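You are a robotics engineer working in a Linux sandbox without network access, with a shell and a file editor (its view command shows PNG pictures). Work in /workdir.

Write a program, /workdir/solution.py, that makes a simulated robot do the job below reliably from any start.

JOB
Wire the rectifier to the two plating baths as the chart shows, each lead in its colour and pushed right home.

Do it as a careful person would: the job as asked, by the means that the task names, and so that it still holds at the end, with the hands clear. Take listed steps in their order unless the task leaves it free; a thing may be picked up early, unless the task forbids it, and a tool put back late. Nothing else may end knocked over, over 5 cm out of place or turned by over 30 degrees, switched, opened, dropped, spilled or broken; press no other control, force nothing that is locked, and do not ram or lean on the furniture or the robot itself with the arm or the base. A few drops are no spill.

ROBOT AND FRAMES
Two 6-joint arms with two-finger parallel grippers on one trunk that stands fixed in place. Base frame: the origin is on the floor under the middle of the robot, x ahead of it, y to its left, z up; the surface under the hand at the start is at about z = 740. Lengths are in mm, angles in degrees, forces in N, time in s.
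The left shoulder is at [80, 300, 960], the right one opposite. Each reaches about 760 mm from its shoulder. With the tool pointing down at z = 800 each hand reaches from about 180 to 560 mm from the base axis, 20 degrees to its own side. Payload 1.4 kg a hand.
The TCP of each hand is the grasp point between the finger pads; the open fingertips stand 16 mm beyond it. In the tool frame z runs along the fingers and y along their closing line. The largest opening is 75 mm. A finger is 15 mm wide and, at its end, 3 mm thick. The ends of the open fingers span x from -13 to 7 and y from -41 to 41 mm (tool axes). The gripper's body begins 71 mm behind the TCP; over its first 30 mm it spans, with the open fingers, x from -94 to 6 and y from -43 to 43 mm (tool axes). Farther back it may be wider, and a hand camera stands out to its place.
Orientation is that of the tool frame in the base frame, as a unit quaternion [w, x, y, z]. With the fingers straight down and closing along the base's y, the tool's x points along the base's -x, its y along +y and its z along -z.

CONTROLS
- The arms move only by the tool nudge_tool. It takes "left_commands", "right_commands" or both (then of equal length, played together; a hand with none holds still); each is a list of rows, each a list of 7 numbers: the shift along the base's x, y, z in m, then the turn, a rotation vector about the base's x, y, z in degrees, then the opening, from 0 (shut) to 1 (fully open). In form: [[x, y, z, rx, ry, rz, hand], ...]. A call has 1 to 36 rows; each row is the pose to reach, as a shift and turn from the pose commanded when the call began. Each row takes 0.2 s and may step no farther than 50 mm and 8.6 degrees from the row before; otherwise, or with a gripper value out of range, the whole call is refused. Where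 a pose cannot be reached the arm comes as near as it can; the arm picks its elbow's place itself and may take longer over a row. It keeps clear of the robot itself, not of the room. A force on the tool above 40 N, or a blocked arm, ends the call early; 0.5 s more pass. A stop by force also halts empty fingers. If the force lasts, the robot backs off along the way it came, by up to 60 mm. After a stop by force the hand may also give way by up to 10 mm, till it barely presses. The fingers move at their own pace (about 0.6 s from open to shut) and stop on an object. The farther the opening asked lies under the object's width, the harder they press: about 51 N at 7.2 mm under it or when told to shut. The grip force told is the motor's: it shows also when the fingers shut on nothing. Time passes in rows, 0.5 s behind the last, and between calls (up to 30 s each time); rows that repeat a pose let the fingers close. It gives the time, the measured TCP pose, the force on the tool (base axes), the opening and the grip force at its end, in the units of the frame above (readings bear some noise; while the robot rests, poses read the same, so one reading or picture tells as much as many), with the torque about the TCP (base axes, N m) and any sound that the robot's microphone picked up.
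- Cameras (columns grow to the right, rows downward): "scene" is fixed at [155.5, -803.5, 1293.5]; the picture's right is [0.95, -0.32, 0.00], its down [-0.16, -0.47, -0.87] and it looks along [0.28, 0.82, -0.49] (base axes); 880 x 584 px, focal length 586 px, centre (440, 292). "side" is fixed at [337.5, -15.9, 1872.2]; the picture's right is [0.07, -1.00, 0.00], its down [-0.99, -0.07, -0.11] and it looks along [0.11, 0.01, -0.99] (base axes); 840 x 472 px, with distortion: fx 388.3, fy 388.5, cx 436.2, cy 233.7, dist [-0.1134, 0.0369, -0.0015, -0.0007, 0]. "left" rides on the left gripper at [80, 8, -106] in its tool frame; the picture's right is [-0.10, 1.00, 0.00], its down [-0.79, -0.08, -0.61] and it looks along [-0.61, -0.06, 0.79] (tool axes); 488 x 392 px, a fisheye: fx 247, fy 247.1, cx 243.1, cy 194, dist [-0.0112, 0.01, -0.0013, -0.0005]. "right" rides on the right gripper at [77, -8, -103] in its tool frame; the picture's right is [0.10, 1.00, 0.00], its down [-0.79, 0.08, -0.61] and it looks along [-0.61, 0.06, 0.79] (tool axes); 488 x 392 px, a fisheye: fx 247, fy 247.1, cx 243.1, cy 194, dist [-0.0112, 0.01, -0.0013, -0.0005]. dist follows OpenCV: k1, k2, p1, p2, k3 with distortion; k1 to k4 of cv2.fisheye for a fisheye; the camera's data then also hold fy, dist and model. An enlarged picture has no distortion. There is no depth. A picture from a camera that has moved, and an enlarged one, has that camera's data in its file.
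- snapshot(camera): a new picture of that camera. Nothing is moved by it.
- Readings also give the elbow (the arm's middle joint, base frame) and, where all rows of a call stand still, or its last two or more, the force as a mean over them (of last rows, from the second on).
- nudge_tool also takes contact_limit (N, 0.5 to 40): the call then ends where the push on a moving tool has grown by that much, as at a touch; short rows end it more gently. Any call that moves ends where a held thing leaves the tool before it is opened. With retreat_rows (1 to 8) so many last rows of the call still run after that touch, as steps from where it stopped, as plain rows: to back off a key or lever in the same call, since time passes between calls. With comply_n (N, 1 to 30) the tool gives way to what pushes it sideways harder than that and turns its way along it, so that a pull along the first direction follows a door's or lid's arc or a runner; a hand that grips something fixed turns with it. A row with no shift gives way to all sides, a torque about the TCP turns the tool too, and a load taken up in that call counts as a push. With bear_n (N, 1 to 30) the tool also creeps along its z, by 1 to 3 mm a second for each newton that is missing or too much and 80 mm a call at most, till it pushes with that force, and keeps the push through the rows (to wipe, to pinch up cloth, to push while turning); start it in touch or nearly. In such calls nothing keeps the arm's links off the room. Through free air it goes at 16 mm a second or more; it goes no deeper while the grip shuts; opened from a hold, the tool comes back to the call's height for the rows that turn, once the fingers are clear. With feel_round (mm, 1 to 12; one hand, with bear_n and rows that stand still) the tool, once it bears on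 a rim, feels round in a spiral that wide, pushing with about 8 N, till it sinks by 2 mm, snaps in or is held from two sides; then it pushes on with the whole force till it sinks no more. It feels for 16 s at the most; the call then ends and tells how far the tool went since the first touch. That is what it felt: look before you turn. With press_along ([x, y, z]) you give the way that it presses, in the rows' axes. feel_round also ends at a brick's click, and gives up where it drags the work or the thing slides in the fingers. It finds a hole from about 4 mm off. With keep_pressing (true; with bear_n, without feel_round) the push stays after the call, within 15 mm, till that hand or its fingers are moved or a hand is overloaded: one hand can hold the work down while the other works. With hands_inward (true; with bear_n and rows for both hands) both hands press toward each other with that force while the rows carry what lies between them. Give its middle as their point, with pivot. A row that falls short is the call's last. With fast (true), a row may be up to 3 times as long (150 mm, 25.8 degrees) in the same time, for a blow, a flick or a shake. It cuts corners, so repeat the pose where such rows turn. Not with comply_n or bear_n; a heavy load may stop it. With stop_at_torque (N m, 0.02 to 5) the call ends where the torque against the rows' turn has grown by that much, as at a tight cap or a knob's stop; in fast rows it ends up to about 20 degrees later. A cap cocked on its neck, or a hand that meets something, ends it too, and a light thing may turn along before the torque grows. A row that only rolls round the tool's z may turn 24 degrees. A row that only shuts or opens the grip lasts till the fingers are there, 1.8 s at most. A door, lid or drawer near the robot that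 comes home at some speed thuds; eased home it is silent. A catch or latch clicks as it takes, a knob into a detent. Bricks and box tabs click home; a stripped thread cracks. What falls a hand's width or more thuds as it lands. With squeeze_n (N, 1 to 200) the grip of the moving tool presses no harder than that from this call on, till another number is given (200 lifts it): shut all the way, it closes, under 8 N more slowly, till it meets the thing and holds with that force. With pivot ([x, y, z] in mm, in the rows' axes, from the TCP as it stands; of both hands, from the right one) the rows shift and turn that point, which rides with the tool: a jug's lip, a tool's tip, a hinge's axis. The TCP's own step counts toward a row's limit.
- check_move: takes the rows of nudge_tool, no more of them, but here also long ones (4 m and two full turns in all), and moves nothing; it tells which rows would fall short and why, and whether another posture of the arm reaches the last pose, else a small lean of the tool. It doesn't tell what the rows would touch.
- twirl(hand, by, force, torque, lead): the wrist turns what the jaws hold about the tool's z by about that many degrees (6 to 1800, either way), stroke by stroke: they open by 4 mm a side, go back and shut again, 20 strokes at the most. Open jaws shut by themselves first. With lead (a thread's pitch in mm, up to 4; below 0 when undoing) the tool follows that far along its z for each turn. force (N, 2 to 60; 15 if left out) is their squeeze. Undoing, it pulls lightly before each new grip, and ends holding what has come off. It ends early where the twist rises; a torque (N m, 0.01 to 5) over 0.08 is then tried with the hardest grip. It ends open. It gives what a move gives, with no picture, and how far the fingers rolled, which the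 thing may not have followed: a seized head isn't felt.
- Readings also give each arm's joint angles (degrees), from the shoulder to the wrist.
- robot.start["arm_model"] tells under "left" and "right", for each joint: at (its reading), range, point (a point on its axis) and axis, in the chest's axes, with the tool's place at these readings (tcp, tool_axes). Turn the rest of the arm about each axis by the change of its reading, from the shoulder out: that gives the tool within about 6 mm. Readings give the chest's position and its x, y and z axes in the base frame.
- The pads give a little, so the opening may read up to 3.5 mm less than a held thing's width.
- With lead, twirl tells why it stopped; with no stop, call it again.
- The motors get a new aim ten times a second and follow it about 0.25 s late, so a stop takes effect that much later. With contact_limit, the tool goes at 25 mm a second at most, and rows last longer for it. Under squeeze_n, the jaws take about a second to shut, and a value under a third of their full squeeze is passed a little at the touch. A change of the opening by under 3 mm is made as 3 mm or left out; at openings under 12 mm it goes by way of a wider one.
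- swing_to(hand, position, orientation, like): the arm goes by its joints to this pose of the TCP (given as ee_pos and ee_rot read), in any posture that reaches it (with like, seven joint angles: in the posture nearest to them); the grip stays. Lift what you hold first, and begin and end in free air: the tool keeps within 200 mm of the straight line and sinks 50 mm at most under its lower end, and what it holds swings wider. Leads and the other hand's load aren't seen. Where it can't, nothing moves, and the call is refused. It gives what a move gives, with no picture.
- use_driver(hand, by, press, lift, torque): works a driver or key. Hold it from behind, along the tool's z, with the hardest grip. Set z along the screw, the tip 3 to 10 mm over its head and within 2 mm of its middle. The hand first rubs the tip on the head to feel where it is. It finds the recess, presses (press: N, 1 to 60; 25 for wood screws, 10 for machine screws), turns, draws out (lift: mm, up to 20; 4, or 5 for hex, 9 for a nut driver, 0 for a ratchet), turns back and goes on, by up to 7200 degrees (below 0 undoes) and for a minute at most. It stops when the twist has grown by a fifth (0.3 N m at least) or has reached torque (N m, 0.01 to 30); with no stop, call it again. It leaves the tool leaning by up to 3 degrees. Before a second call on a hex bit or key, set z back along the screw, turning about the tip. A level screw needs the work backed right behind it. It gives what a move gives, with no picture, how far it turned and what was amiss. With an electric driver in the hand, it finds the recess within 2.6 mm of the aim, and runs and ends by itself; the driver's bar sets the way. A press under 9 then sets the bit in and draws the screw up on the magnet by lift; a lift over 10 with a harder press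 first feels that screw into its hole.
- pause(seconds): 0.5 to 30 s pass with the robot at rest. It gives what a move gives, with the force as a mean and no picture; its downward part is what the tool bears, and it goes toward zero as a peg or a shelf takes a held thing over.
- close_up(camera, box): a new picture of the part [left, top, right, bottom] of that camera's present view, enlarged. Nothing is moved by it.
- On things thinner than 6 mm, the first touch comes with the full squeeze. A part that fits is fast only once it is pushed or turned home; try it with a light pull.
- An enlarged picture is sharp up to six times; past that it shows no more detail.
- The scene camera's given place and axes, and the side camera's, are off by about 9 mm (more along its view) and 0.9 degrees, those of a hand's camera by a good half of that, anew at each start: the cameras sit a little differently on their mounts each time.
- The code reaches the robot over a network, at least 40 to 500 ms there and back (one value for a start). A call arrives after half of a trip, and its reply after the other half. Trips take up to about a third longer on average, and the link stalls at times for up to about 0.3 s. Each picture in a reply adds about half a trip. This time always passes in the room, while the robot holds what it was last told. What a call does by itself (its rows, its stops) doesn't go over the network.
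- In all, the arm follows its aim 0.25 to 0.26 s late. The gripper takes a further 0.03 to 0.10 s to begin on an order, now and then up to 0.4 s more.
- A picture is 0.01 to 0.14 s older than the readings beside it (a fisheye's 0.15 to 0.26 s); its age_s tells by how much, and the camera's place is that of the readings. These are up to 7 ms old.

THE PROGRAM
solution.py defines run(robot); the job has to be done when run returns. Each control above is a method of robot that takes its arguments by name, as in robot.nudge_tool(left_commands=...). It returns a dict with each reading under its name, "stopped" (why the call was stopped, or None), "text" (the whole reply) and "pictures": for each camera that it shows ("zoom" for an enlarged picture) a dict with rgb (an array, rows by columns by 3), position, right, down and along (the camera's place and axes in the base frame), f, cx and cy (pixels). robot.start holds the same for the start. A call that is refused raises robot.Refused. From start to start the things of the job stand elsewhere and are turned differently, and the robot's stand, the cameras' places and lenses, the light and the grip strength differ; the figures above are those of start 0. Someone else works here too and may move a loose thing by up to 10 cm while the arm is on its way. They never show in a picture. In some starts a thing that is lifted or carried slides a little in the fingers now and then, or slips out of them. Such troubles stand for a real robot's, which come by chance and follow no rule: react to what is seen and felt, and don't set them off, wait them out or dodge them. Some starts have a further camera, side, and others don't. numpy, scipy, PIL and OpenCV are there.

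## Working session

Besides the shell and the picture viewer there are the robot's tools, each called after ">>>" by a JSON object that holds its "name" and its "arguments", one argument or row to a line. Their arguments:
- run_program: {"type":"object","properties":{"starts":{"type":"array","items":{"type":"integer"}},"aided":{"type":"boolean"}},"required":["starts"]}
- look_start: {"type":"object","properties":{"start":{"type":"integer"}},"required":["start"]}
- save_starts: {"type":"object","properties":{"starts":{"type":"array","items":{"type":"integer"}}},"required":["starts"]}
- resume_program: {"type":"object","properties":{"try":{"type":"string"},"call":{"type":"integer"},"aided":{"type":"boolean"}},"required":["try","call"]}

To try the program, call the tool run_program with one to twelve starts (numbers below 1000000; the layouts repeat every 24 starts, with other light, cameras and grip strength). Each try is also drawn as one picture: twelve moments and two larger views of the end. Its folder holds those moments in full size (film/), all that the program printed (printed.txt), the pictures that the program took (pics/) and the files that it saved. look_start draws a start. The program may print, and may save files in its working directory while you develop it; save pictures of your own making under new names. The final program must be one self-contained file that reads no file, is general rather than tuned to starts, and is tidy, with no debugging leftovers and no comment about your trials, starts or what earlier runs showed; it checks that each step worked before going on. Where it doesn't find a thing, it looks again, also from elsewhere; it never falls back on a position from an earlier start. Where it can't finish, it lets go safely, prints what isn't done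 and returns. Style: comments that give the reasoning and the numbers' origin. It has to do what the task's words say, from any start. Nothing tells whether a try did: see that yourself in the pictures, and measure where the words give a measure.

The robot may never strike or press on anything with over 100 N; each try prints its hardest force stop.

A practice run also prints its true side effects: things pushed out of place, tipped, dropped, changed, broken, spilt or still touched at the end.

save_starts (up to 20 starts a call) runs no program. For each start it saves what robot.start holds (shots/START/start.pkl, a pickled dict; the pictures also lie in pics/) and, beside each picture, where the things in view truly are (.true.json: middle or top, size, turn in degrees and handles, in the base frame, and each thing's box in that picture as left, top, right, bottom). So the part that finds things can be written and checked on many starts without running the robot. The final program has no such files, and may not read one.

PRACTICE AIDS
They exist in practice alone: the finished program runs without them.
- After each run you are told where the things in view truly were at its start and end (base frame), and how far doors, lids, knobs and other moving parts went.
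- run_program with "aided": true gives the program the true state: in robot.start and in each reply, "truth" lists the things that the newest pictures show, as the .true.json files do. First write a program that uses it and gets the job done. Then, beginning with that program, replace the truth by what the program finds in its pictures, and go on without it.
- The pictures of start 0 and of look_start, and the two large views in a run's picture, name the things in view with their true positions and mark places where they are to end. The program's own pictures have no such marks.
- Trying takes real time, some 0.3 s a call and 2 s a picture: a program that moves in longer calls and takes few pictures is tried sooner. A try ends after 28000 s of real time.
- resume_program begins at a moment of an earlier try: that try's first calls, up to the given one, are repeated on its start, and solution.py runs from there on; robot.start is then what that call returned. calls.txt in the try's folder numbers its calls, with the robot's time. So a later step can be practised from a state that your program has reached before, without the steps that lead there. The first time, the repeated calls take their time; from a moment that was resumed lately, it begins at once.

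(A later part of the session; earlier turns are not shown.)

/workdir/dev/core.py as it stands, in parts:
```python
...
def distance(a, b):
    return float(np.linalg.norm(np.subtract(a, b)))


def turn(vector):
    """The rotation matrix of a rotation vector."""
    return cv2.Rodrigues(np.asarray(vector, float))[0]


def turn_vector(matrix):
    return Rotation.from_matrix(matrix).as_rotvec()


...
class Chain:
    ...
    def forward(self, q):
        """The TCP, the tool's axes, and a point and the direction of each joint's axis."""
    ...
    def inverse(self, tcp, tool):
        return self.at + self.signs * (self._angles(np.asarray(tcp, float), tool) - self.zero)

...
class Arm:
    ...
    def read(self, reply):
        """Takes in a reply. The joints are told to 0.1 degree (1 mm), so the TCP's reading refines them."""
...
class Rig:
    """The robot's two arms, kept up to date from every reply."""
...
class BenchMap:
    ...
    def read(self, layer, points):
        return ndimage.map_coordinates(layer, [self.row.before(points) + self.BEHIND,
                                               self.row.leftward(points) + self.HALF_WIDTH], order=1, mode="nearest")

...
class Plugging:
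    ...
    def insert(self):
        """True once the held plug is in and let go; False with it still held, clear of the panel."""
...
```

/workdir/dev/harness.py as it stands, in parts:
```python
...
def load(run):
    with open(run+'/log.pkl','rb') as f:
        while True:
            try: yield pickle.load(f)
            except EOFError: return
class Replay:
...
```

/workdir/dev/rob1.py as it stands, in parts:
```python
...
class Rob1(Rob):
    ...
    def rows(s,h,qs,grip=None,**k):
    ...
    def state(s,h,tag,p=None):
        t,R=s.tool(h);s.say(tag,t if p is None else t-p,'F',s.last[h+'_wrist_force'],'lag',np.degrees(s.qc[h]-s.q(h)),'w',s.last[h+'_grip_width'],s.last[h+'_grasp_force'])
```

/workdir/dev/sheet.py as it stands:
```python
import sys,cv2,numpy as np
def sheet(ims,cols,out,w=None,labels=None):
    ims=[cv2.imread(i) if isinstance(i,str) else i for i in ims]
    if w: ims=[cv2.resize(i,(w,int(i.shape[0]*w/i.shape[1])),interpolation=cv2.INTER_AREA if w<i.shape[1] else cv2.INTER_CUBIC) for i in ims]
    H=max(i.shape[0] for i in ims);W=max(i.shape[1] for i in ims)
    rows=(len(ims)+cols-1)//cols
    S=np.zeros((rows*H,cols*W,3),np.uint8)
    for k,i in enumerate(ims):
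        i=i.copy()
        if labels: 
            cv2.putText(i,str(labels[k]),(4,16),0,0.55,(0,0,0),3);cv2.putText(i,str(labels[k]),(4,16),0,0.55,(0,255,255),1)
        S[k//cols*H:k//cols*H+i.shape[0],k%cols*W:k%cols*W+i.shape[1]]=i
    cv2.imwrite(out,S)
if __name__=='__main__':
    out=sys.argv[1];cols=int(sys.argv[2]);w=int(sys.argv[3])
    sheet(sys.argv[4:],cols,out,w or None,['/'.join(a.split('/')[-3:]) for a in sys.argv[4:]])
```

```bash
cd /workdir && cat > /tmp/bl.py <<'E'
import sys,glob,re;sys.path.insert(0,'/workdir/dev')
from harness import *;from core import *
out=[]
for d in sorted(glob.glob('runs/024*')+glob.glob('runs/027*')):
    S={}
    with open(d+'/state.pkl','rb') as f:
        while True:
            try: m,arms,row,seated=pickle.load(f);S[m]=arms
            except EOFError: break
    R=Replay(d);rig=Rig(R);t=0
    for n,(name,k,r) in enumerate(R.it,1):
        if isinstance(r,str) or 'left_ee_pos' not in r: continue
        for i,a in enumerate(rig.arms):
            q0=a.posture.q;p0,T0=a.chain.forward(q0)[:2];a.read(r);p1,T1=a.chain.forward(a.posture.q)[:2]
            if name=='nudge_tool' and a.hand+'_commands' in k and n-1 in S:
                qc=S[n-1][i][1];c0,C0=a.chain.forward(qc)[:2];rows=np.array(k[a.hand+'_commands']);c1=c0+rows[-1,:3]*1000;C1=turn(np.radians(rows[-1,3:6]))@C0
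                ang=lambda A,B:np.degrees(np.linalg.norm(turn_vector(A@B.T)))
                if ang(C0,T0)>6 and ang(C1,T0)>8: out.append(dict(stop='blocked' in str(r['stopped']),run=d[5:],n=n,rows=len(rows),e0=distance(c0,p0),e1=distance(c1,p0),a0=ang(C0,T0),a1=ang(C1,T0),dc=distance(c1,c0),dC=ang(C1,C0),dp=distance(p1,p0),dT=ang(T1,T0),dt=r['t']-t,dq=np.degrees(a.posture.q-q0),dqc=np.degrees(a.chain.inverse(c1,C1)-qc),lag=np.degrees(a.chain.inverse(c1,C1)-q0),vc=c1-c0,vp=p1-p0,F=np.array(r[a.hand+'_wrist_force'])))
        t=r['t']
pickle.dump(out,open('/tmp/bl.pkl','wb'))
E
python3 /tmp/bl.py; cat > /tmp/bl2.py <<'E'
import pickle,numpy as np
np.set_printoptions(precision=1,suppress=True,linewidth=200)
O=pickle.load(open('/tmp/bl.pkl','rb'));B=[o for o in O if o['stop']];N=[o for o in O if not o['stop']]
for o in O:o['de']=o['e1']-o['e0'];o['da']=o['a1']-o['a0']
print(len(B),len(N))
for k in 'e0 e1 de a0 a1 da dc dC dp dT dt'.split(): print(k,np.percentile([o[k] for o in B],[0,10,50,90,100]),np.percentile([o[k] for o in N],[0,10,50,90,100]))
for o in B[::3]: print(o['run'],o['n'],o['rows'],round(o['e1']),round(o['da'],1),round(o['dt'],1),o['vc'],o['vp'],o['dqc'])
print()
for o in [o for o in N if o['da']>3 and o['e1']>150][::6]: print(o['run'],o['n'],o['rows'],round(o['e1']),round(o['da'],1),round(o['dt'],1),o['vc'],o['vp'],o['dqc'])
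E
python3 /tmp/bl2.py
```

```text
65 1076
e0 [ 37.3  44.3 120.6 188.  197.3] [ 29.5  44.2  98.8 142.2 181.2]
e1 [ 58.4  74.6 123.1 185.7 196.3] [  5.5  66.4 111.2 158.4 200.2]
de [-16.2 -11.2   3.2  35.4  37.7] [-31.2  -5.8  15.2  35.6  45.9]
a0 [ 7.8  8.8 22.6 35.  36.5] [ 6.   8.5 19.6 28.2 37.1]
a1 [14.9 17.7 26.4 39.2 41.5] [ 8.  14.9 21.9 30.9 40.5]
da [1.3 1.9 4.4 7.7 9.8] [-3.1 -1.   2.6  9.7 21.8]
dc [ 4.4  7.1 13.2 35.7 38.1] [ 0.   8.  18.  36.3 73.6]
dC [1.4 2.1 4.9 7.8 9.8] [ 0.   1.4  3.1  9.7 31.8]
dp [1.7 3.1 6.3 7.9 9.3] [ 0.1  1.   2.3  4.5 65.4]
dT [0.3 0.5 1.2 3.3 4. ] [ 0.1  1.5  2.4  3.1 31.8]
dt [1.5 2.1 2.2 2.3 2.4] [1.  1.5 1.7 1.9 4.1]
024_start16 500 5 185 4.8 2.2 [-6.6  1.8  2.4] [-5.9  0.6 -4.1] [ 0.7  0.   5.  -9.9  2.  -1.1]
024_start17 404 5 132 5.5 2.1 [-3.3  2.4 14.7] [-3.4 -1.5 -3.4] [ 0.6 -1.7  4.6 -8.6  2.3 -1.2]
024_start5 495 5 177 7.2 2.2 [-3.8  0.9 21.1] [-4.7 -0.3 -4.3] [  0.4  -2.7   5.9 -10.3   1.4  -0.5]
027_start0 145 4 162 5.1 2.1 [-8.   3.6 10.3] [-6.3 -3.3 -4.4] [ 0.8 -1.6  5.5 -9.5  2.6 -1.4]
027_start10 263 4 148 3.4 2.2 [-7.  -1.1 -5.7] [-4.7  0.4 -5.2] [ 0.1  1.1  4.4 -8.9  0.5 -0.1]
027_start10 399 4 117 4.1 2.2 [-5.9 -3.7 -0.1] [-4.3  2.7 -3.6] [ 0.6  0.1  4.7 -9.   2.3 -1.2]
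027_start10 467 4 93 4.6 2.1 [-3.5 -4.1  5.5] [-4.2  3.3 -3.1] [ 0.7 -0.8  4.7 -8.6  2.8 -1.3]
027_start10 573 5 75 8.8 2.3 [18.3 -0.9 22.1] [-1.9 -0.9 -1.6] [  0.    0.4   1.5 -10.7  -1.4   0.5]
027_start10 663 4 96 5.0 2.2 [-1.9 -2.7 12.4] [-4.1  3.6 -2.5] [ 0.8 -1.7  4.5 -7.9  3.1 -1.4]
027_start10 772 4 123 3.4 2.3 [-5.8  0.9 -4.6] [-4.1 -1.9 -4.7] [-0.4  0.9  4.3 -8.7 -1.2  0.7]
027_start12 535 4 189 4.8 2.1 [-5.7  1.7  2.5] [-6.6  0.2 -4. ] [ 0.3  0.1  4.7 -9.6  1.3 -0.8]
027_start13 376 4 186 1.8 2.2 [16.3  1.5 33.6] [-3.1  0.8 -2.3] [ 0.2 -2.7 -5.1  6.   0.8 -0.3]
027_start13 544 4 184 1.6 2.3 [17.5 -1.4 33.8] [-3.4 -1.9 -2.2] [-0.6 -2.6 -5.5  6.5 -1.1  0.9]
027_start20 132 4 91 4.3 2.2 [-5.3 -6.5  2.7] [-3.6  6.  -3. ] [ 1.  -0.9  5.  -8.3  4.1 -1.6]
027_start20 269 5 62 7.5 2.3 [15.2 -4.3 12.3] [-2.1  1.5 -1.8] [ -0.1   1.2   1.8 -10.    3.8  -0.8]
027_start20 389 4 93 3.1 2.1 [-4.9 -6.1 -3.4] [-6.1  6.  -3.6] [ 0.8  0.2  4.1 -7.3  3.2 -1.4]
027_start20 507 4 157 1.7 2.1 [17.1 -1.9 31.7] [-1.8 -1.1 -2.3] [ 0.5 -2.4 -5.2  6.   1.1 -0.7]
027_start20 581 5 74 8.8 2.3 [19.2  1.6 24.4] [-2.4  1.4 -1.3] [  0.4   1.    0.8 -10.7   1.9  -0.5]
027_start20 659 4 134 1.4 2.1 [18.1  2.7 30.5] [-1.1 -0.3 -1.5] [ 0.1 -2.6 -5.4  6.6 -0.5  0.1]
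027_start20 896 5 63 7.7 2.3 [18.1 -0.6 17.8] [-2.3  1.8 -1.3] [-0.1  0.9  0.9 -9.3  3.2 -1.1]
027_start20 1058 4 97 2.6 2.0 [ -7.1  -5.6 -10.8] [-5.7  4.7 -5.1] [ 0.9  1.4  4.4 -8.6  3.  -1.4]
027_start22 545 4 186 3.3 2.0 [-6.4 -0.6 -9.3] [-6.   0.8 -4.7] [-0.1  2.   4.3 -9.6 -0.4  0. ]

024_start16 95 5 167 5.7 1.7 [-6.5 -3.6 11.9] [-0.3 -0.1 -1.6] [ 0.9 -1.6  5.5 -9.9  3.1 -1.5]
024_start4 549 5 158 4.1 1.7 [-5.9 -1.  -1.7] [-0.9  0.2 -1.9] [ 0.5  0.6  4.6 -9.3  1.4 -0.7]
027_start0 237 4 181 5.9 1.5 [-9.3 -4.8 14. ] [-0.3 -0.4 -0.2] [  1.   -3.3   8.1 -11.    3.8  -1.9]
027_start12 446 4 177 6.2 1.7 [-2.6 -1.3 15.6] [ 0.5 -0.1 -1.6] [-0.  -1.4  4.7 -9.5  0.4  0. ]
027_start20 432 4 159 3.4 1.6 [-5.8 -1.5 -8.1] [-0.6 -0.  -2.1] [-0.1  1.6  4.4 -9.4 -0.9 -0.1]
027_start22 543 4 161 3.4 1.6 [-5.3 -1.2 -8.7] [-0.9 -0.5 -2. ] [ 0.   2.   4.1 -9.5 -0.4  0. ]
```

```bash
cd /workdir && grep "pairs red\|is home\|short of\|Starting\|loose\|lay down" runs/027_start0/out.txt | head -44 | sed 's/ [by](\S*//g' | cut -c1-190; dev/s 027 0 228 241
```

```text
  65    loose r(238,227,h132,0.94) r(198,-220,h-108,0.90) r(34,-91,h-90,0.84) r(36,404,h97,0.81)
  65    pairs red {(0, 1): (2, 2), (0, 2): (40, 40), (0, 3): (40, 40), (1, 2): (40, 40), (1, 3): (40, 40), (2, 3): (2, 2)} [4, 80, 80]
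 149 The red plug is short of home in A+.
 158    loose r(239,226,h132,0.93) r(198,-220,h-108,0.91) r(36,403,h103,0.81)
 158    pairs red {(0, 1): (2, 2), (0, 2): (12, 25), (0, 3): (39, 53), (1, 2): (40, 53), (1, 3): (40, 53), (2, 3): (7, 7)} [10, 78, 106]
 194 The black plug is home in A-.
 201    loose r(238,225,h132,0.93) r(197,-219,h-108,0.90) r(35,404,h103,0.81)
 201    pairs red {(0, 1): (2, 2), (0, 2): (27, 40), (0, 3): (38, 51), (1, 2): (40, 53), (1, 3): (39, 52), (2, 3): (7, 7)} [9, 92, 105]
 266 The red plug is home in B+.
 274    loose r(214,-213,h-153,0.92) r(35,405,h103,0.81)
 274    pairs red {(0, 1): (40, 55), (0, 2): (36, 40), (0, 3): (13, 24), (1, 2): (40, 50), (1, 3): (7, 7)} [47, 74]
 314 The black plug is home in B-.
 321    loose r(215,-220,h-159,0.92) r(35,405,h103,0.81)
 321    pairs red {(0, 1): (40, 55), (0, 2): (30, 32), (0, 3): (14, 24), (1, 2): (40, 50), (1, 3): (7, 7)} [40, 74]
 358 The yellow plug is home in gold probe.
 365    loose r(216,-220,h-157,0.90) r(35,406,h104,0.81)
 365    pairs red {(0, 1): (40, 55), (0, 2): (33, 34), (0, 3): (10, 20), (1, 2): (40, 50), (1, 3): (8, 8)} [41, 70]
 410 The yellow plug is home in temp.
 417    loose r(215,-220,h-159,0.91) r(66,310,h63,0.85)
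 417    pairs red {(0, 1): (40, 54), (0, 2): (37, 37), (0, 3): (8, 18), (1, 2): (5, 18), (1, 3): (8, 17)} [36, 55]
 454 The black plug is home in gold work.
 461    loose r(66,309,h63,0.85) r(186,-234,h-148,0.85)
 461    pairs red {(0, 1): (40, 53), (0, 2): (6, 6), (0, 3): (8, 18), (1, 2): (37, 48), (1, 3): (8, 14)} [20, 66]
 471    lay down [342.66 281.31 746.  ] 91.69111187951849
 483    loose r(200,285,h97,0.90) r(182,-236,h-147,0.85)
 483    pairs red {(0, 1): (40, 53), (0, 2): (7, 8), (0, 3): (7, 17), (1, 2): (40, 50), (1, 3): (8, 9)} [17, 67]
 517 The black plug is home in degreasing work.
 524    loose r(201,286,h83,0.90) r(180,-234,h-147,0.85)
 524    pairs red {(0, 1): (40, 53), (0, 2): (6, 6), (0, 3): (7, 17), (1, 2): (40, 50), (1, 3): (8, 9)} [15, 67]
 549 Starting this step over: the lead is caught on something.
 561    loose r(179,-235,h-148,0.86) r(103,-291,h12,0.79)
 561    pairs red {(0, 1): (40, 55), (0, 2): (39, 49), (0, 3): (8, 9), (1, 2): (19, 31), (1, 3): (8, 18)} [40, 67]
 571 Starting this step over: the right hand has no proper hold (opening 14.8 mm).
 581    loose r(178,-236,h-147,0.85)
 581    pairs red {(0, 1): (40, 49), (0, 2): (9, 10)} [10]
 590 Starting this step over: the left hand has no proper hold (opening 1.2 mm).
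 600    loose r(175,-231,h-154,0.86) r(145,-280,h0,0.76)
 600    pairs red {(0, 1): (40, 54), (0, 2): (40, 49), (0, 3): (8, 10), (1, 2): (21, 28), (1, 3): (10, 17)} [38, 66]
 611 Starting this step over: the right hand has no proper hold (opening 15.1 mm).
 621    loose r(153,-262,h20,0.91) r(176,-231,h-154,0.83)
 621    pairs red {(0, 1): (40, 54), (0, 2): (19, 24), (0, 3): (9, 16), (1, 2): (39, 47), (1, 3): (8, 8)} [32, 62]
 631 Starting this step over: the right hand has no proper hold (opening 15.4 mm).
 643    loose r(151,-261,h18,0.89) r(176,-231,h-154,0.80)
 643    pairs red {(0, 1): (40, 54), (0, 2): (22, 23), (0, 3): (10, 16), (1, 2): (40, 46), (1, 3): (9, 9)} [32, 63]
 228    push 12.5 -1.8 [14.36 -0.73  1.1 ] [ 0.    0.   -0.08]
 229    push 14.0 1.9 [16.58 -3.52  2.92] [0.05 0.49 0.  ]
 230    push 15.5 -2.2 [15.71 -0.95  1.82] [-0.03 -0.1  -0.08]
 231    > heard: snap
 231    push 17.0 2.0 [20.27 -3.62  4.  ] [0.13 0.45 0.  ]
 232    push 18.5 -2.6 [20.11 -1.68  2.22] [ 0.01 -0.08 -0.18]
 233    push 20.0 2.0 [21.68 -4.36  4.99] [ 0.1   0.52 -0.06]
 234    push 21.5 -3.0 [20.8  -1.91  1.98] [ 0.01 -0.11 -0.21]
 235    push 23.0 2.0 [22.43 -4.45  5.61] [ 0.16  0.58 -0.05]
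 236    push 24.5 -3.4 [21.67 -2.41  2.34] [ 0.03 -0.04 -0.18]
 237    push 26.0 1.9 [23.29 -4.88  5.96] [ 0.09  0.6  -0.09]
 238    > stopped in row 4 (right hand): the force on the tool passed its limit at 40 N (the readings are from after the stop); th
 238 The push at B+ was broken off: the right hand's move ended early (stopped in row 4 (right hand): the force on the tool passed
```

```bash
cd /workdir/runs/027_start0; python3 ../../dev/sheet.py /workdir/v/a.png 1 1240 d/0201_map.jpg d/0274_map.jpg d/0417_map.jpg
```

```text
(no output)
```

View /workdir/v/a.png

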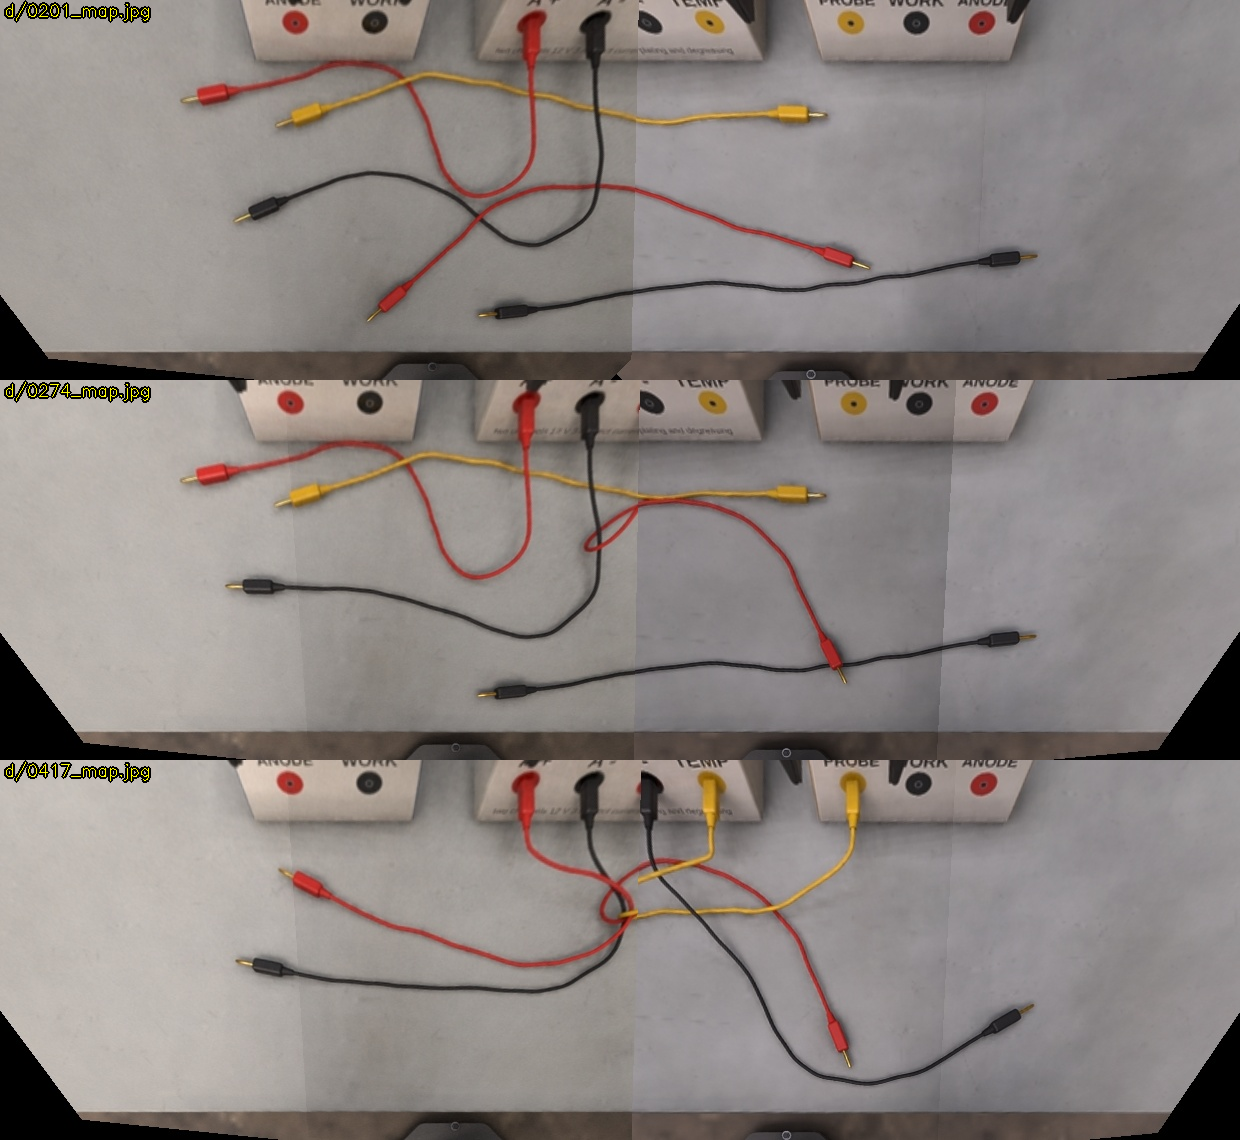

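```bash
cd /workdir && cat > /tmp/bl2.py <<'E'
import pickle,numpy as np
np.set_printoptions(precision=2,suppress=True,linewidth=200)
O=pickle.load(open('/tmp/bl.pkl','rb'));B=[o for o in O if o['stop']];N=[o for o in O if not o['stop'] and o['dC']>1.3 and o['rows']<8 and o['a1']>o['a0']]
for name,f in dict(dT=lambda o:o['dT'],dp=lambda o:o['dp'],dq=lambda o:abs(o['dq']).max(),ratio=lambda o:o['dT']/o['dC'],prog=lambda o:o['vp']@o['vc']/o['dc'],qprog=lambda o:o['dq']@o['dqc']/(o['dqc']@o['dqc']),F=lambda o:np.linalg.norm(o['F'])).items():
    v=np.sort([f(o) for o in N]);print(name,v[:14],np.percentile(v,[5,20,50]),v[-6:])
for run in('027_start20','027_start10'):
  print(run)
  for o in [o for o in O if o['run']==run and 340<o['n']<392]: print('B' if o['stop'] else ' ',o['n'],o['rows'],round(o['e1']),round(o['dt'],1),round(o['dp'],1),round(o['dT'],1),o['dq'].round(1),o['F'])
E
python3 /tmp/bl2.py; dev/s 027 20 345 392 | grep -v "push [0-9]"
```

```text
dT [0.09 0.09 0.15 0.16 0.17 0.17 0.18 0.2  0.2  0.21 0.21 0.22 0.23 0.23] [0.43 1.97 2.36] [ 4.28  4.39  4.84  4.91 12.39 18.97]
dp [0.12 0.21 0.22 0.27 0.31 0.32 0.32 0.43 0.43 0.44 0.44 0.45 0.48 0.5 ] [0.72 1.24 2.08] [ 7.4   7.42  7.44  7.5  22.03 23.56]
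dq [0.3  0.4  0.44 0.45 0.47 0.75 0.78 0.82 0.84 0.92 0.95 1.11 1.11 1.14] [1.79 3.73 4.77] [ 8.36  8.77  8.81  9.54 14.85 15.69]
ratio [0.03 0.05 0.05 0.06 0.07 0.08 0.09 0.09 0.09 0.1  0.1  0.1  0.1  0.1 ] [0.16 0.23 0.5 ] [2.27 2.27 2.32 2.36 2.47 7.17]
prog [-3.35 -3.08 -3.05 -2.9  -2.48 -2.24 -2.23 -2.14 -2.13 -2.02 -2.02 -2.   -1.96 -1.96] [-1.55 -0.53  0.83] [ 6.62  6.65  6.81  7.02 13.92 23.51]
qprog [-0.49 -0.21  0.06  0.19  0.2   0.2   0.22  0.23  0.25  0.25  0.25  0.26  0.26  0.26] [0.31 0.39 0.55] [0.86 0.86 0.87 0.92 1.05 1.11]
F [2.84 3.59 3.81 4.03 4.43 4.5  4.7  4.72 4.72 4.8  4.91 5.02 5.02 5.03] [ 6.3   9.06 12.61] [26.48 26.57 26.86 26.86 26.99 28.93]
027_start20
  361 5 65 1.8 2.1 1.8 [ 0.3 -0.2  1.3 -2.6  1.3 -0.6] [-6.4  1.8  3.9]
  362 4 83 1.6 6.0 2.1 [-1.1  0.6 -3.   4.1 -1.7  0.5] [-14.3  -2.8  -1.1]
B 363 4 80 2.1 6.4 0.9 [ 0.9  0.3  1.  -1.9  0.7  0.1] [ 1.2  2.  -0.2]
B 374 5 58 2.4 3.5 0.4 [ 0.4  0.1  0.6 -1.   0.2  0.1] [ 0.8  0.6 -0.9]
  385 5 58 1.9 1.3 1.6 [ 0.3  0.   1.2 -2.4  1.3 -0.2] [-8.2  0.5  7.9]
  386 4 84 1.6 3.2 2.3 [-0.9  0.  -2.4  4.4 -1.6  0.7] [-19.8  -5.6   0.6]
  387 4 75 1.5 1.6 2.2 [ 0.8  0.2  1.6 -3.3  2.  -0.7] [-14.2   0.8   6.9]
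  388 4 102 1.6 3.1 1.9 [-0.7 -0.  -2.   3.7 -1.4  0.3] [-21.7  -3.9   0.9]
B 389 4 93 2.1 9.3 0.8 [ 1.3  0.3  1.1 -1.8  0.8  0.4] [ 1.7  2.9 -1. ]
027_start10
  362 4 53 1.7 6.4 0.5 [-0.6  0.7 -1.9  1.5 -0.8 -0.3] [-10.3  -0.5  -0.2]
  363 5 83 1.9 1.6 2.4 [ 0.1 -0.2  2.  -4.2  0.6 -0.2] [-6.   1.1  2.9]
  364 4 100 1.7 2.9 2.6 [-0.4  0.4 -3.4  5.5 -0.7  0.1] [-18.   -2.   -1.8]
  365 4 103 1.7 1.4 2.7 [ 0.2  0.   2.4 -5.   0.7 -0.1] [-7.5  1.   2.8]
  366 4 123 1.7 3.3 2.2 [-0.5  0.5 -3.   4.6 -0.7  0.2] [-19.2  -0.9  -1.6]
B 367 4 127 2.2 6.4 1.1 [ 0.7 -0.   2.1 -3.   0.6 -0.2] [ 1.3  1.4 -1.7]
  378 5 74 1.9 0.9 1.6 [ 0.2  0.1  1.4 -3.   0.7 -0. ] [-10.7   0.6   8.9]
  379 4 100 1.7 2.6 1.9 [-0.4 -0.1 -2.3  4.2 -0.7  0.2] [-16.7  -1.1  -0.8]
  380 4 95 1.7 1.3 2.1 [ 0.4  0.1  2.2 -4.2  0.9 -0.3] [-12.    0.6   6.9]
  381 4 122 1.7 2.3 2.2 [-0.5 -0.  -2.5  4.6 -0.9  0.3] [-20.5  -1.2   1.5]
  382 4 118 1.8 1.1 2.1 [ 0.4 -0.   2.1 -4.   1.  -0.3] [-15.7   1.1   6.2]
  383 4 145 1.7 2.0 1.9 [-0.3  0.  -2.2  4.  -0.5  0.1] [-23.   -0.8   0.9]
B 384 4 140 2.2 7.3 1.1 [ 0.6  0.   2.1 -3.1  0.  -0.1] [ 0.4  1.1 -2.3]
 356    held [2.8 0.  0.5] 42.0 0.94 disc [-0.01 -1.8   1.  ] 0.88 room 11.5
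 358    lined [-3.12  0.08 -0.21]
 359    touch [ 7.97 -3.6  -0.05]
 359    in  right [ 7.97 -3.6  -0.05]
 362    > heard: snap
 363    > stopped in row 4 (right hand): the arm was blocked; the commanded pose is now the measured one
 363 The push at B- was broken off: the right hand's move ended early (stopped in row 4 (right hand): the arm was blocked; the com
 367    out B- [np.float64(0.1)]
 372    in  right [17.73 -1.09 -0.94]
 374    > stopped in row 5 (right hand): the arm was blocked; the commanded pose is now the measured one
 374 The push at B- was broken off: the right hand's move ended early (stopped in row 5 (right hand): the arm was blocked; the com
 378    out B- [np.float64(0.4)]
 383    in  right [17.47 -1.62 -1.4 ]
 389    > stopped in row 4 (right hand): the arm was blocked; the commanded pose is now the measured one
 389 The push at B- was broken off: the right hand's move ended early (stopped in row 4 (right hand): the arm was blocked; the com
```

```bash
cd /workdir && dev/s 027 10 65 200 | grep -v "push [0-9]\|loose\|sway\|touch\|lined"; dev/s 027 10 475 510 | grep -v loose; dev/s 027 10 580 600 | grep -v loose; cd runs/027_start10; ls d/*map.jpg | tr '\n' ' '; python3 ../../dev/sheet.py /workdir/v/a.png 1 1240 d/0065_map.jpg d/010*_map.jpg d/049*_map.jpg
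```

```text
  65    plan plug [516. 228.] B+ right (42.0, -7, -16) 5.2
  70    hover [-2.5 -7.   0. ] -1.5 0.81
  75    down [ 2.2  -0.32  5.16] (42.0, -7, -16) 0.0
  76    shut [ 6.99 -3.07 14.29] 0.0
  77 Starting this step over: the right hand has no proper hold (opening 0.0 mm).
  87    plan plug [ 523. -167.] A+ left (42.0, 14, 30) 8.7
  92    hover [ 1.  -1.5  0. ] 0.0 0.87
  94    down [ 1.34 -0.52  2.74] (42.0, 14, 30) 0.0
  95    > stopped in row 1 (left hand): the held thing left the tool; the commanded pose is now the measured one
  95 Starting this step over: the left hand's move ended early (stopped in row 1 (left hand): the held thing left the tool; the co
 107    plan plug [523. 227.] B+ right (42.0, -7, -23) 9.0
 112    hover [-4.  -7.5  0. ] -1.5 0.82
 114    down [2.   1.53 4.62] (42.0, -7, -16) 3.5
 115    shut [2.42 0.39 4.71] 0.0
 116 Starting this step over: the right hand has no proper hold (opening 0.0 mm).
 126    plan plug [ 328. -197.] A- left (42.0, 0, 0) 11.2
 131    hover [-0.5 -4.   0. ] 0.0 0.86
 136    down [-0.05 -0.35 -0.55] (42.0, 0, 0) 0.0
 137    shut [-0.01 -0.35 -0.43] 10.9
 149    held [-0.2 -0.  -0.3] 42.0 0.94 disc [0.06 4.2  0.8 ] 0.86 room 8.8
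 153    in  left [ 7.15  1.37 -0.27]
 157    > heard: snap
 165    out A- [np.float64(0.2)]
 165 The black plug is home in A-.
 172    plan plug [523. 226.] B+ right (42.0, 0, -23) 11.5
 177    hover [-2.5 -7.   0. ] 0.0 0.82
 179    down [0.31 0.01 2.6 ] (42.0, 0, -23) 1.5
 180    shut [ 5.08 -3.12 10.17] 0.0
 181 Starting this step over: the right hand has no proper hold (opening 0.0 mm).
 191    plan plug [ 511. -293.] gold probe right (42.0, 0, 16) 18.4
 196    hover [-0.5 -3.   0. ] 1.5 0.84
 200    down [-0.98  3.28  2.54] (42.0, 0, 16) 0.0

 480    plan plug [530. 218.] B+ right (42.0, -21, -30) 20.1
 485    hover [-7.  -9.5  0. ] -1.5 0.84
 487    down [-0.62  1.21  2.16] (42.0, -7, -16) 0.0
 488    shut [ 2.58 -2.04  5.95] 0.0
 489 Starting this step over: the right hand has no proper hold (opening 0.0 mm).
 499    plan tug [466.  18.] B+ right (42.0, 0, 0) 19.6
 504    down [ 3.23 -0.83  4.57] (42.0, 0, 0) -2.5
 505    shut [ 2.14 -0.56  3.57] 2.3
 506    lay down [427.04   0.5  746.  ] 90.29746110137947
 507    lag 38.8
 508 Starting this step over: the lead is caught on something.

 586    plan plug [464.  -1.] B+ right (42.0, 0, 0) 8.7
 591    hover [-1.5  2.   0. ] 0.0 0.74
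 597    down [ 7.55 -6.89 13.42] (42.0, 0, 0) 3.5
 598    shut [ 3.84 -3.37  8.5 ] 0.0
 599 Starting this step over: the right hand has no proper hold (opening 0.0 mm).

d/0065_map.jpg d/0087_map.jpg d/0107_map.jpg d/0126_map.jpg d/0172_map.jpg d/0191_map.jpg d/0276_map.jpg d/0329_map.jpg d/0412_map.jpg d/0480_map.jpg d/0499_map.jpg d/0520_map.jpg d/0586_map.jpg d/0609_map.jpg d/0676_map.jpg d/0720_map.jpg d/0785_map.jpg 
```

View /workdir/v/a.png

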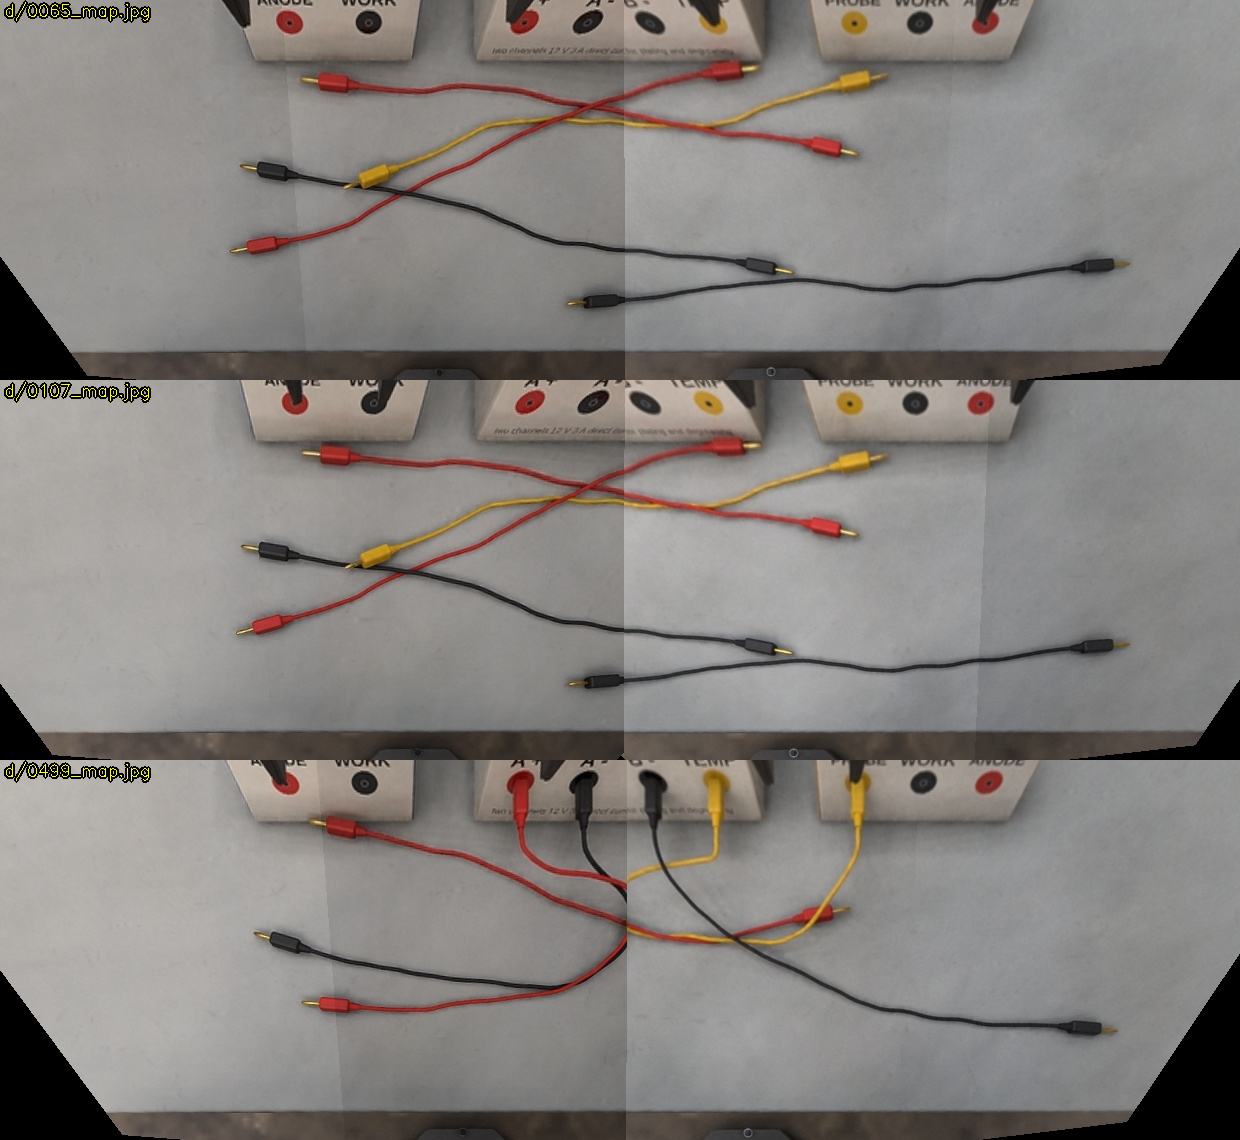

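```bash
cd /workdir && cat > /tmp/fr.py <<'E'
import sys,glob,re;sys.path.insert(0,'/workdir/dev')
from harness import *;from core import *
ALL={}
for d in sorted(glob.glob('runs/024*')+glob.glob('runs/027*')):
    S={}
    with open(d+'/state.pkl','rb') as f:
        while True:
            try: m,arms,row,seated=pickle.load(f);S[m]=arms
            except EOFError: break
    R=Replay(d);rig=Rig(R);D=[[],[]];ok=[True,True]
    for n,(name,k,r) in enumerate(R.it,1):
        if isinstance(r,str) or 'left_ee_pos' not in r: continue
        if r['stopped']: ok=[False,False]
        for i,a in enumerate(rig.arms):
            q0=a.posture.q;a.read(r)
            if name=='swing_to' and k['hand']==a.hand: ok[i]=True
            if name=='nudge_tool' and a.hand+'_commands' in k and n-1 in S and ok[i]:
                qc=S[n-1][i][1];c0,C0=a.chain.forward(qc)[:2];rows=np.array(k[a.hand+'_commands'])
                Q=np.array([qc]+[a.chain.inverse(c0+w[:3]*1000,turn(np.radians(w[3:6]))@C0) for w in rows])
                lag=np.degrees(Q[-1]-a.posture.q)
                if r[a.hand+'_ee_pos'][2]>800 and abs(lag).max()<2.5 and len(Q)>2:
                    s1,s2=np.degrees(Q[-1]-Q[-2]),np.degrees(Q[-2]-Q[-3]);D[i].append((np.where((s1*s2>0)&(abs(s1)>.15),np.sign(s1),0),lag,s1))
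    for i in(0,1):
        s,l,v=np.array(D[i]).transpose(1,0,2);P=np.array([np.median(l[s[:,j]>0,j]) for j in range(6)]);M=np.array([np.median(l[s[:,j]<0,j]) for j in range(6)])
        res=np.array([np.median(abs(l[:,j]-np.where(s[:,j]>0,P[j],M[j]))[s[:,j]!=0]) for j in range(6)])
        print(d[5:],'LR'[i],'fric',(P-M)/2,'droop',(P+M)/2,'mad',res);ALL[d,i]=(s,l,v)
pickle.dump(ALL,open('/tmp/fr.pkl','wb'))
E
python3 /tmp/fr.py
```

```text
024_start16 L fric [0.25 0.74 0.53 0.4  0.44 0.36] droop [-0.06  0.02 -0.11  0.08 -0.   -0.05] mad [0.11 0.25 0.25 0.19 0.13 0.13]
024_start16 R fric [0.34 0.6  0.43 0.44 0.65 0.4 ] droop [-0.01 -0.06 -0.12  0.11 -0.04 -0.05] mad [0.1  0.22 0.23 0.2  0.15 0.14]
024_start17 L fric [0.25 0.69 0.57 0.54 0.5  0.47] droop [-0.06 -0.01 -0.08 -0.1  -0.02 -0.04] mad [0.13 0.15 0.2  0.23 0.13 0.15]
024_start17 R fric [0.3  0.68 0.72 0.35 0.5  0.37] droop [ 0.02 -0.05 -0.1   0.12  0.05 -0.02] mad [0.08 0.19 0.16 0.15 0.08 0.14]
024_start4 L fric [0.25 0.56 0.53 0.45 0.41 0.43] droop [-0.01 -0.05 -0.19  0.08  0.02  0.  ] mad [0.13 0.2  0.24 0.2  0.1  0.17]
024_start4 R fric [0.24 0.69 0.42 0.49 0.43 0.43] droop [-0.03 -0.04 -0.07 -0.07  0.01 -0.01] mad [0.13 0.2  0.13 0.2  0.11 0.18]
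024_start5 L fric [0.21 0.72 0.56 0.43 0.42 0.34] droop [-0.02  0.01 -0.09 -0.01 -0.    0.03] mad [0.07 0.15 0.15 0.11 0.09 0.09]
024_start5 R fric [0.28 0.76 0.57 0.45 0.41 0.34] droop [-0.01  0.   -0.12  0.01 -0.05 -0.02] mad [0.09 0.14 0.16 0.16 0.13 0.1 ]
027_start0 L fric [0.22 0.73 0.47 0.29 0.35 0.36] droop [-0.03 -0.06 -0.06 -0.01  0.03 -0.02] mad [0.08 0.22 0.22 0.16 0.12 0.11]
027_start0 R fric [0.24 0.63 0.61 0.42 0.43 0.38] droop [-0.06 -0.   -0.14 -0.03 -0.04 -0.05] mad [0.1  0.16 0.16 0.13 0.09 0.14]
027_start10 L fric [0.32 0.73 0.65 0.4  0.45 0.43] droop [-0.03 -0.05 -0.26  0.12 -0.05 -0.05] mad [0.09 0.17 0.18 0.19 0.11 0.08]
027_start10 R fric [0.32 0.76 0.59 0.41 0.45 0.44] droop [ 0.03  0.01 -0.18  0.13  0.07  0.05] mad [0.1  0.18 0.17 0.2  0.17 0.14]
027_start12 L fric [0.34 0.76 0.64 0.44 0.4  0.37] droop [-0.04 -0.03 -0.17  0.09  0.02 -0.04] mad [0.07 0.18 0.17 0.2  0.09 0.12]
027_start12 R fric [0.24 0.7  0.63 0.37 0.52 0.43] droop [-0.04 -0.03  0.   -0.11 -0.07 -0.07] mad [0.12 0.13 0.24 0.21 0.15 0.11]
027_start13 L fric [0.16 0.65 0.5  0.39 0.45 0.37] droop [-0.05 -0.06 -0.09  0.06  0.   -0.07] mad [0.16 0.23 0.27 0.25 0.17 0.19]
027_start13 R fric [0.21 0.78 0.38 0.49 0.5  0.43] droop [-0.05 -0.07 -0.13  0.14 -0.01  0.01] mad [0.11 0.19 0.28 0.29 0.12 0.19]
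027_start2 L fric [0.22 0.83 0.49 0.43 0.46 0.33] droop [-0.   -0.01 -0.03 -0.06  0.05 -0.01] mad [0.1  0.13 0.21 0.21 0.09 0.11]
027_start2 R fric [0.26 0.63 0.54 0.42 0.51 0.46] droop [-0.07 -0.12  0.01 -0.05 -0.03 -0.02] mad [0.1  0.19 0.19 0.19 0.1  0.13]
027_start20 L fric [0.26 0.75 0.44 0.54 0.38 0.31] droop [-0.01 -0.13 -0.15 -0.03  0.01 -0.04] mad [0.13 0.2  0.31 0.33 0.17 0.13]
027_start20 R fric [0.22 0.69 0.49 0.42 0.33 0.43] droop [ 0.02 -0.05 -0.12  0.04  0.01  0.03] mad [0.14 0.21 0.21 0.33 0.13 0.16]
027_start22 L fric [0.26 0.71 0.52 0.36 0.46 0.51] droop [-0.01 -0.04 -0.17  0.16 -0.05 -0.05] mad [0.15 0.22 0.2  0.14 0.09 0.17]
027_start22 R fric [0.2  0.77 0.59 0.36 0.43 0.39] droop [ 0.01 -0.03 -0.19  0.08  0.02 -0.05] mad [0.13 0.23 0.24 0.21 0.13 0.17]
027_start3 L fric [0.25 0.62 0.45 0.31 0.43 0.44] droop [-0.08 -0.05 -0.15  0.03 -0.03  0.01] mad [0.12 0.21 0.24 0.2  0.11 0.12]
027_start3 R fric [0.26 0.59 0.44 0.46 0.48 0.44] droop [-0.07  0.01 -0.08 -0.05 -0.03 -0.01] mad [0.1  0.21 0.22 0.2  0.18 0.15]
```

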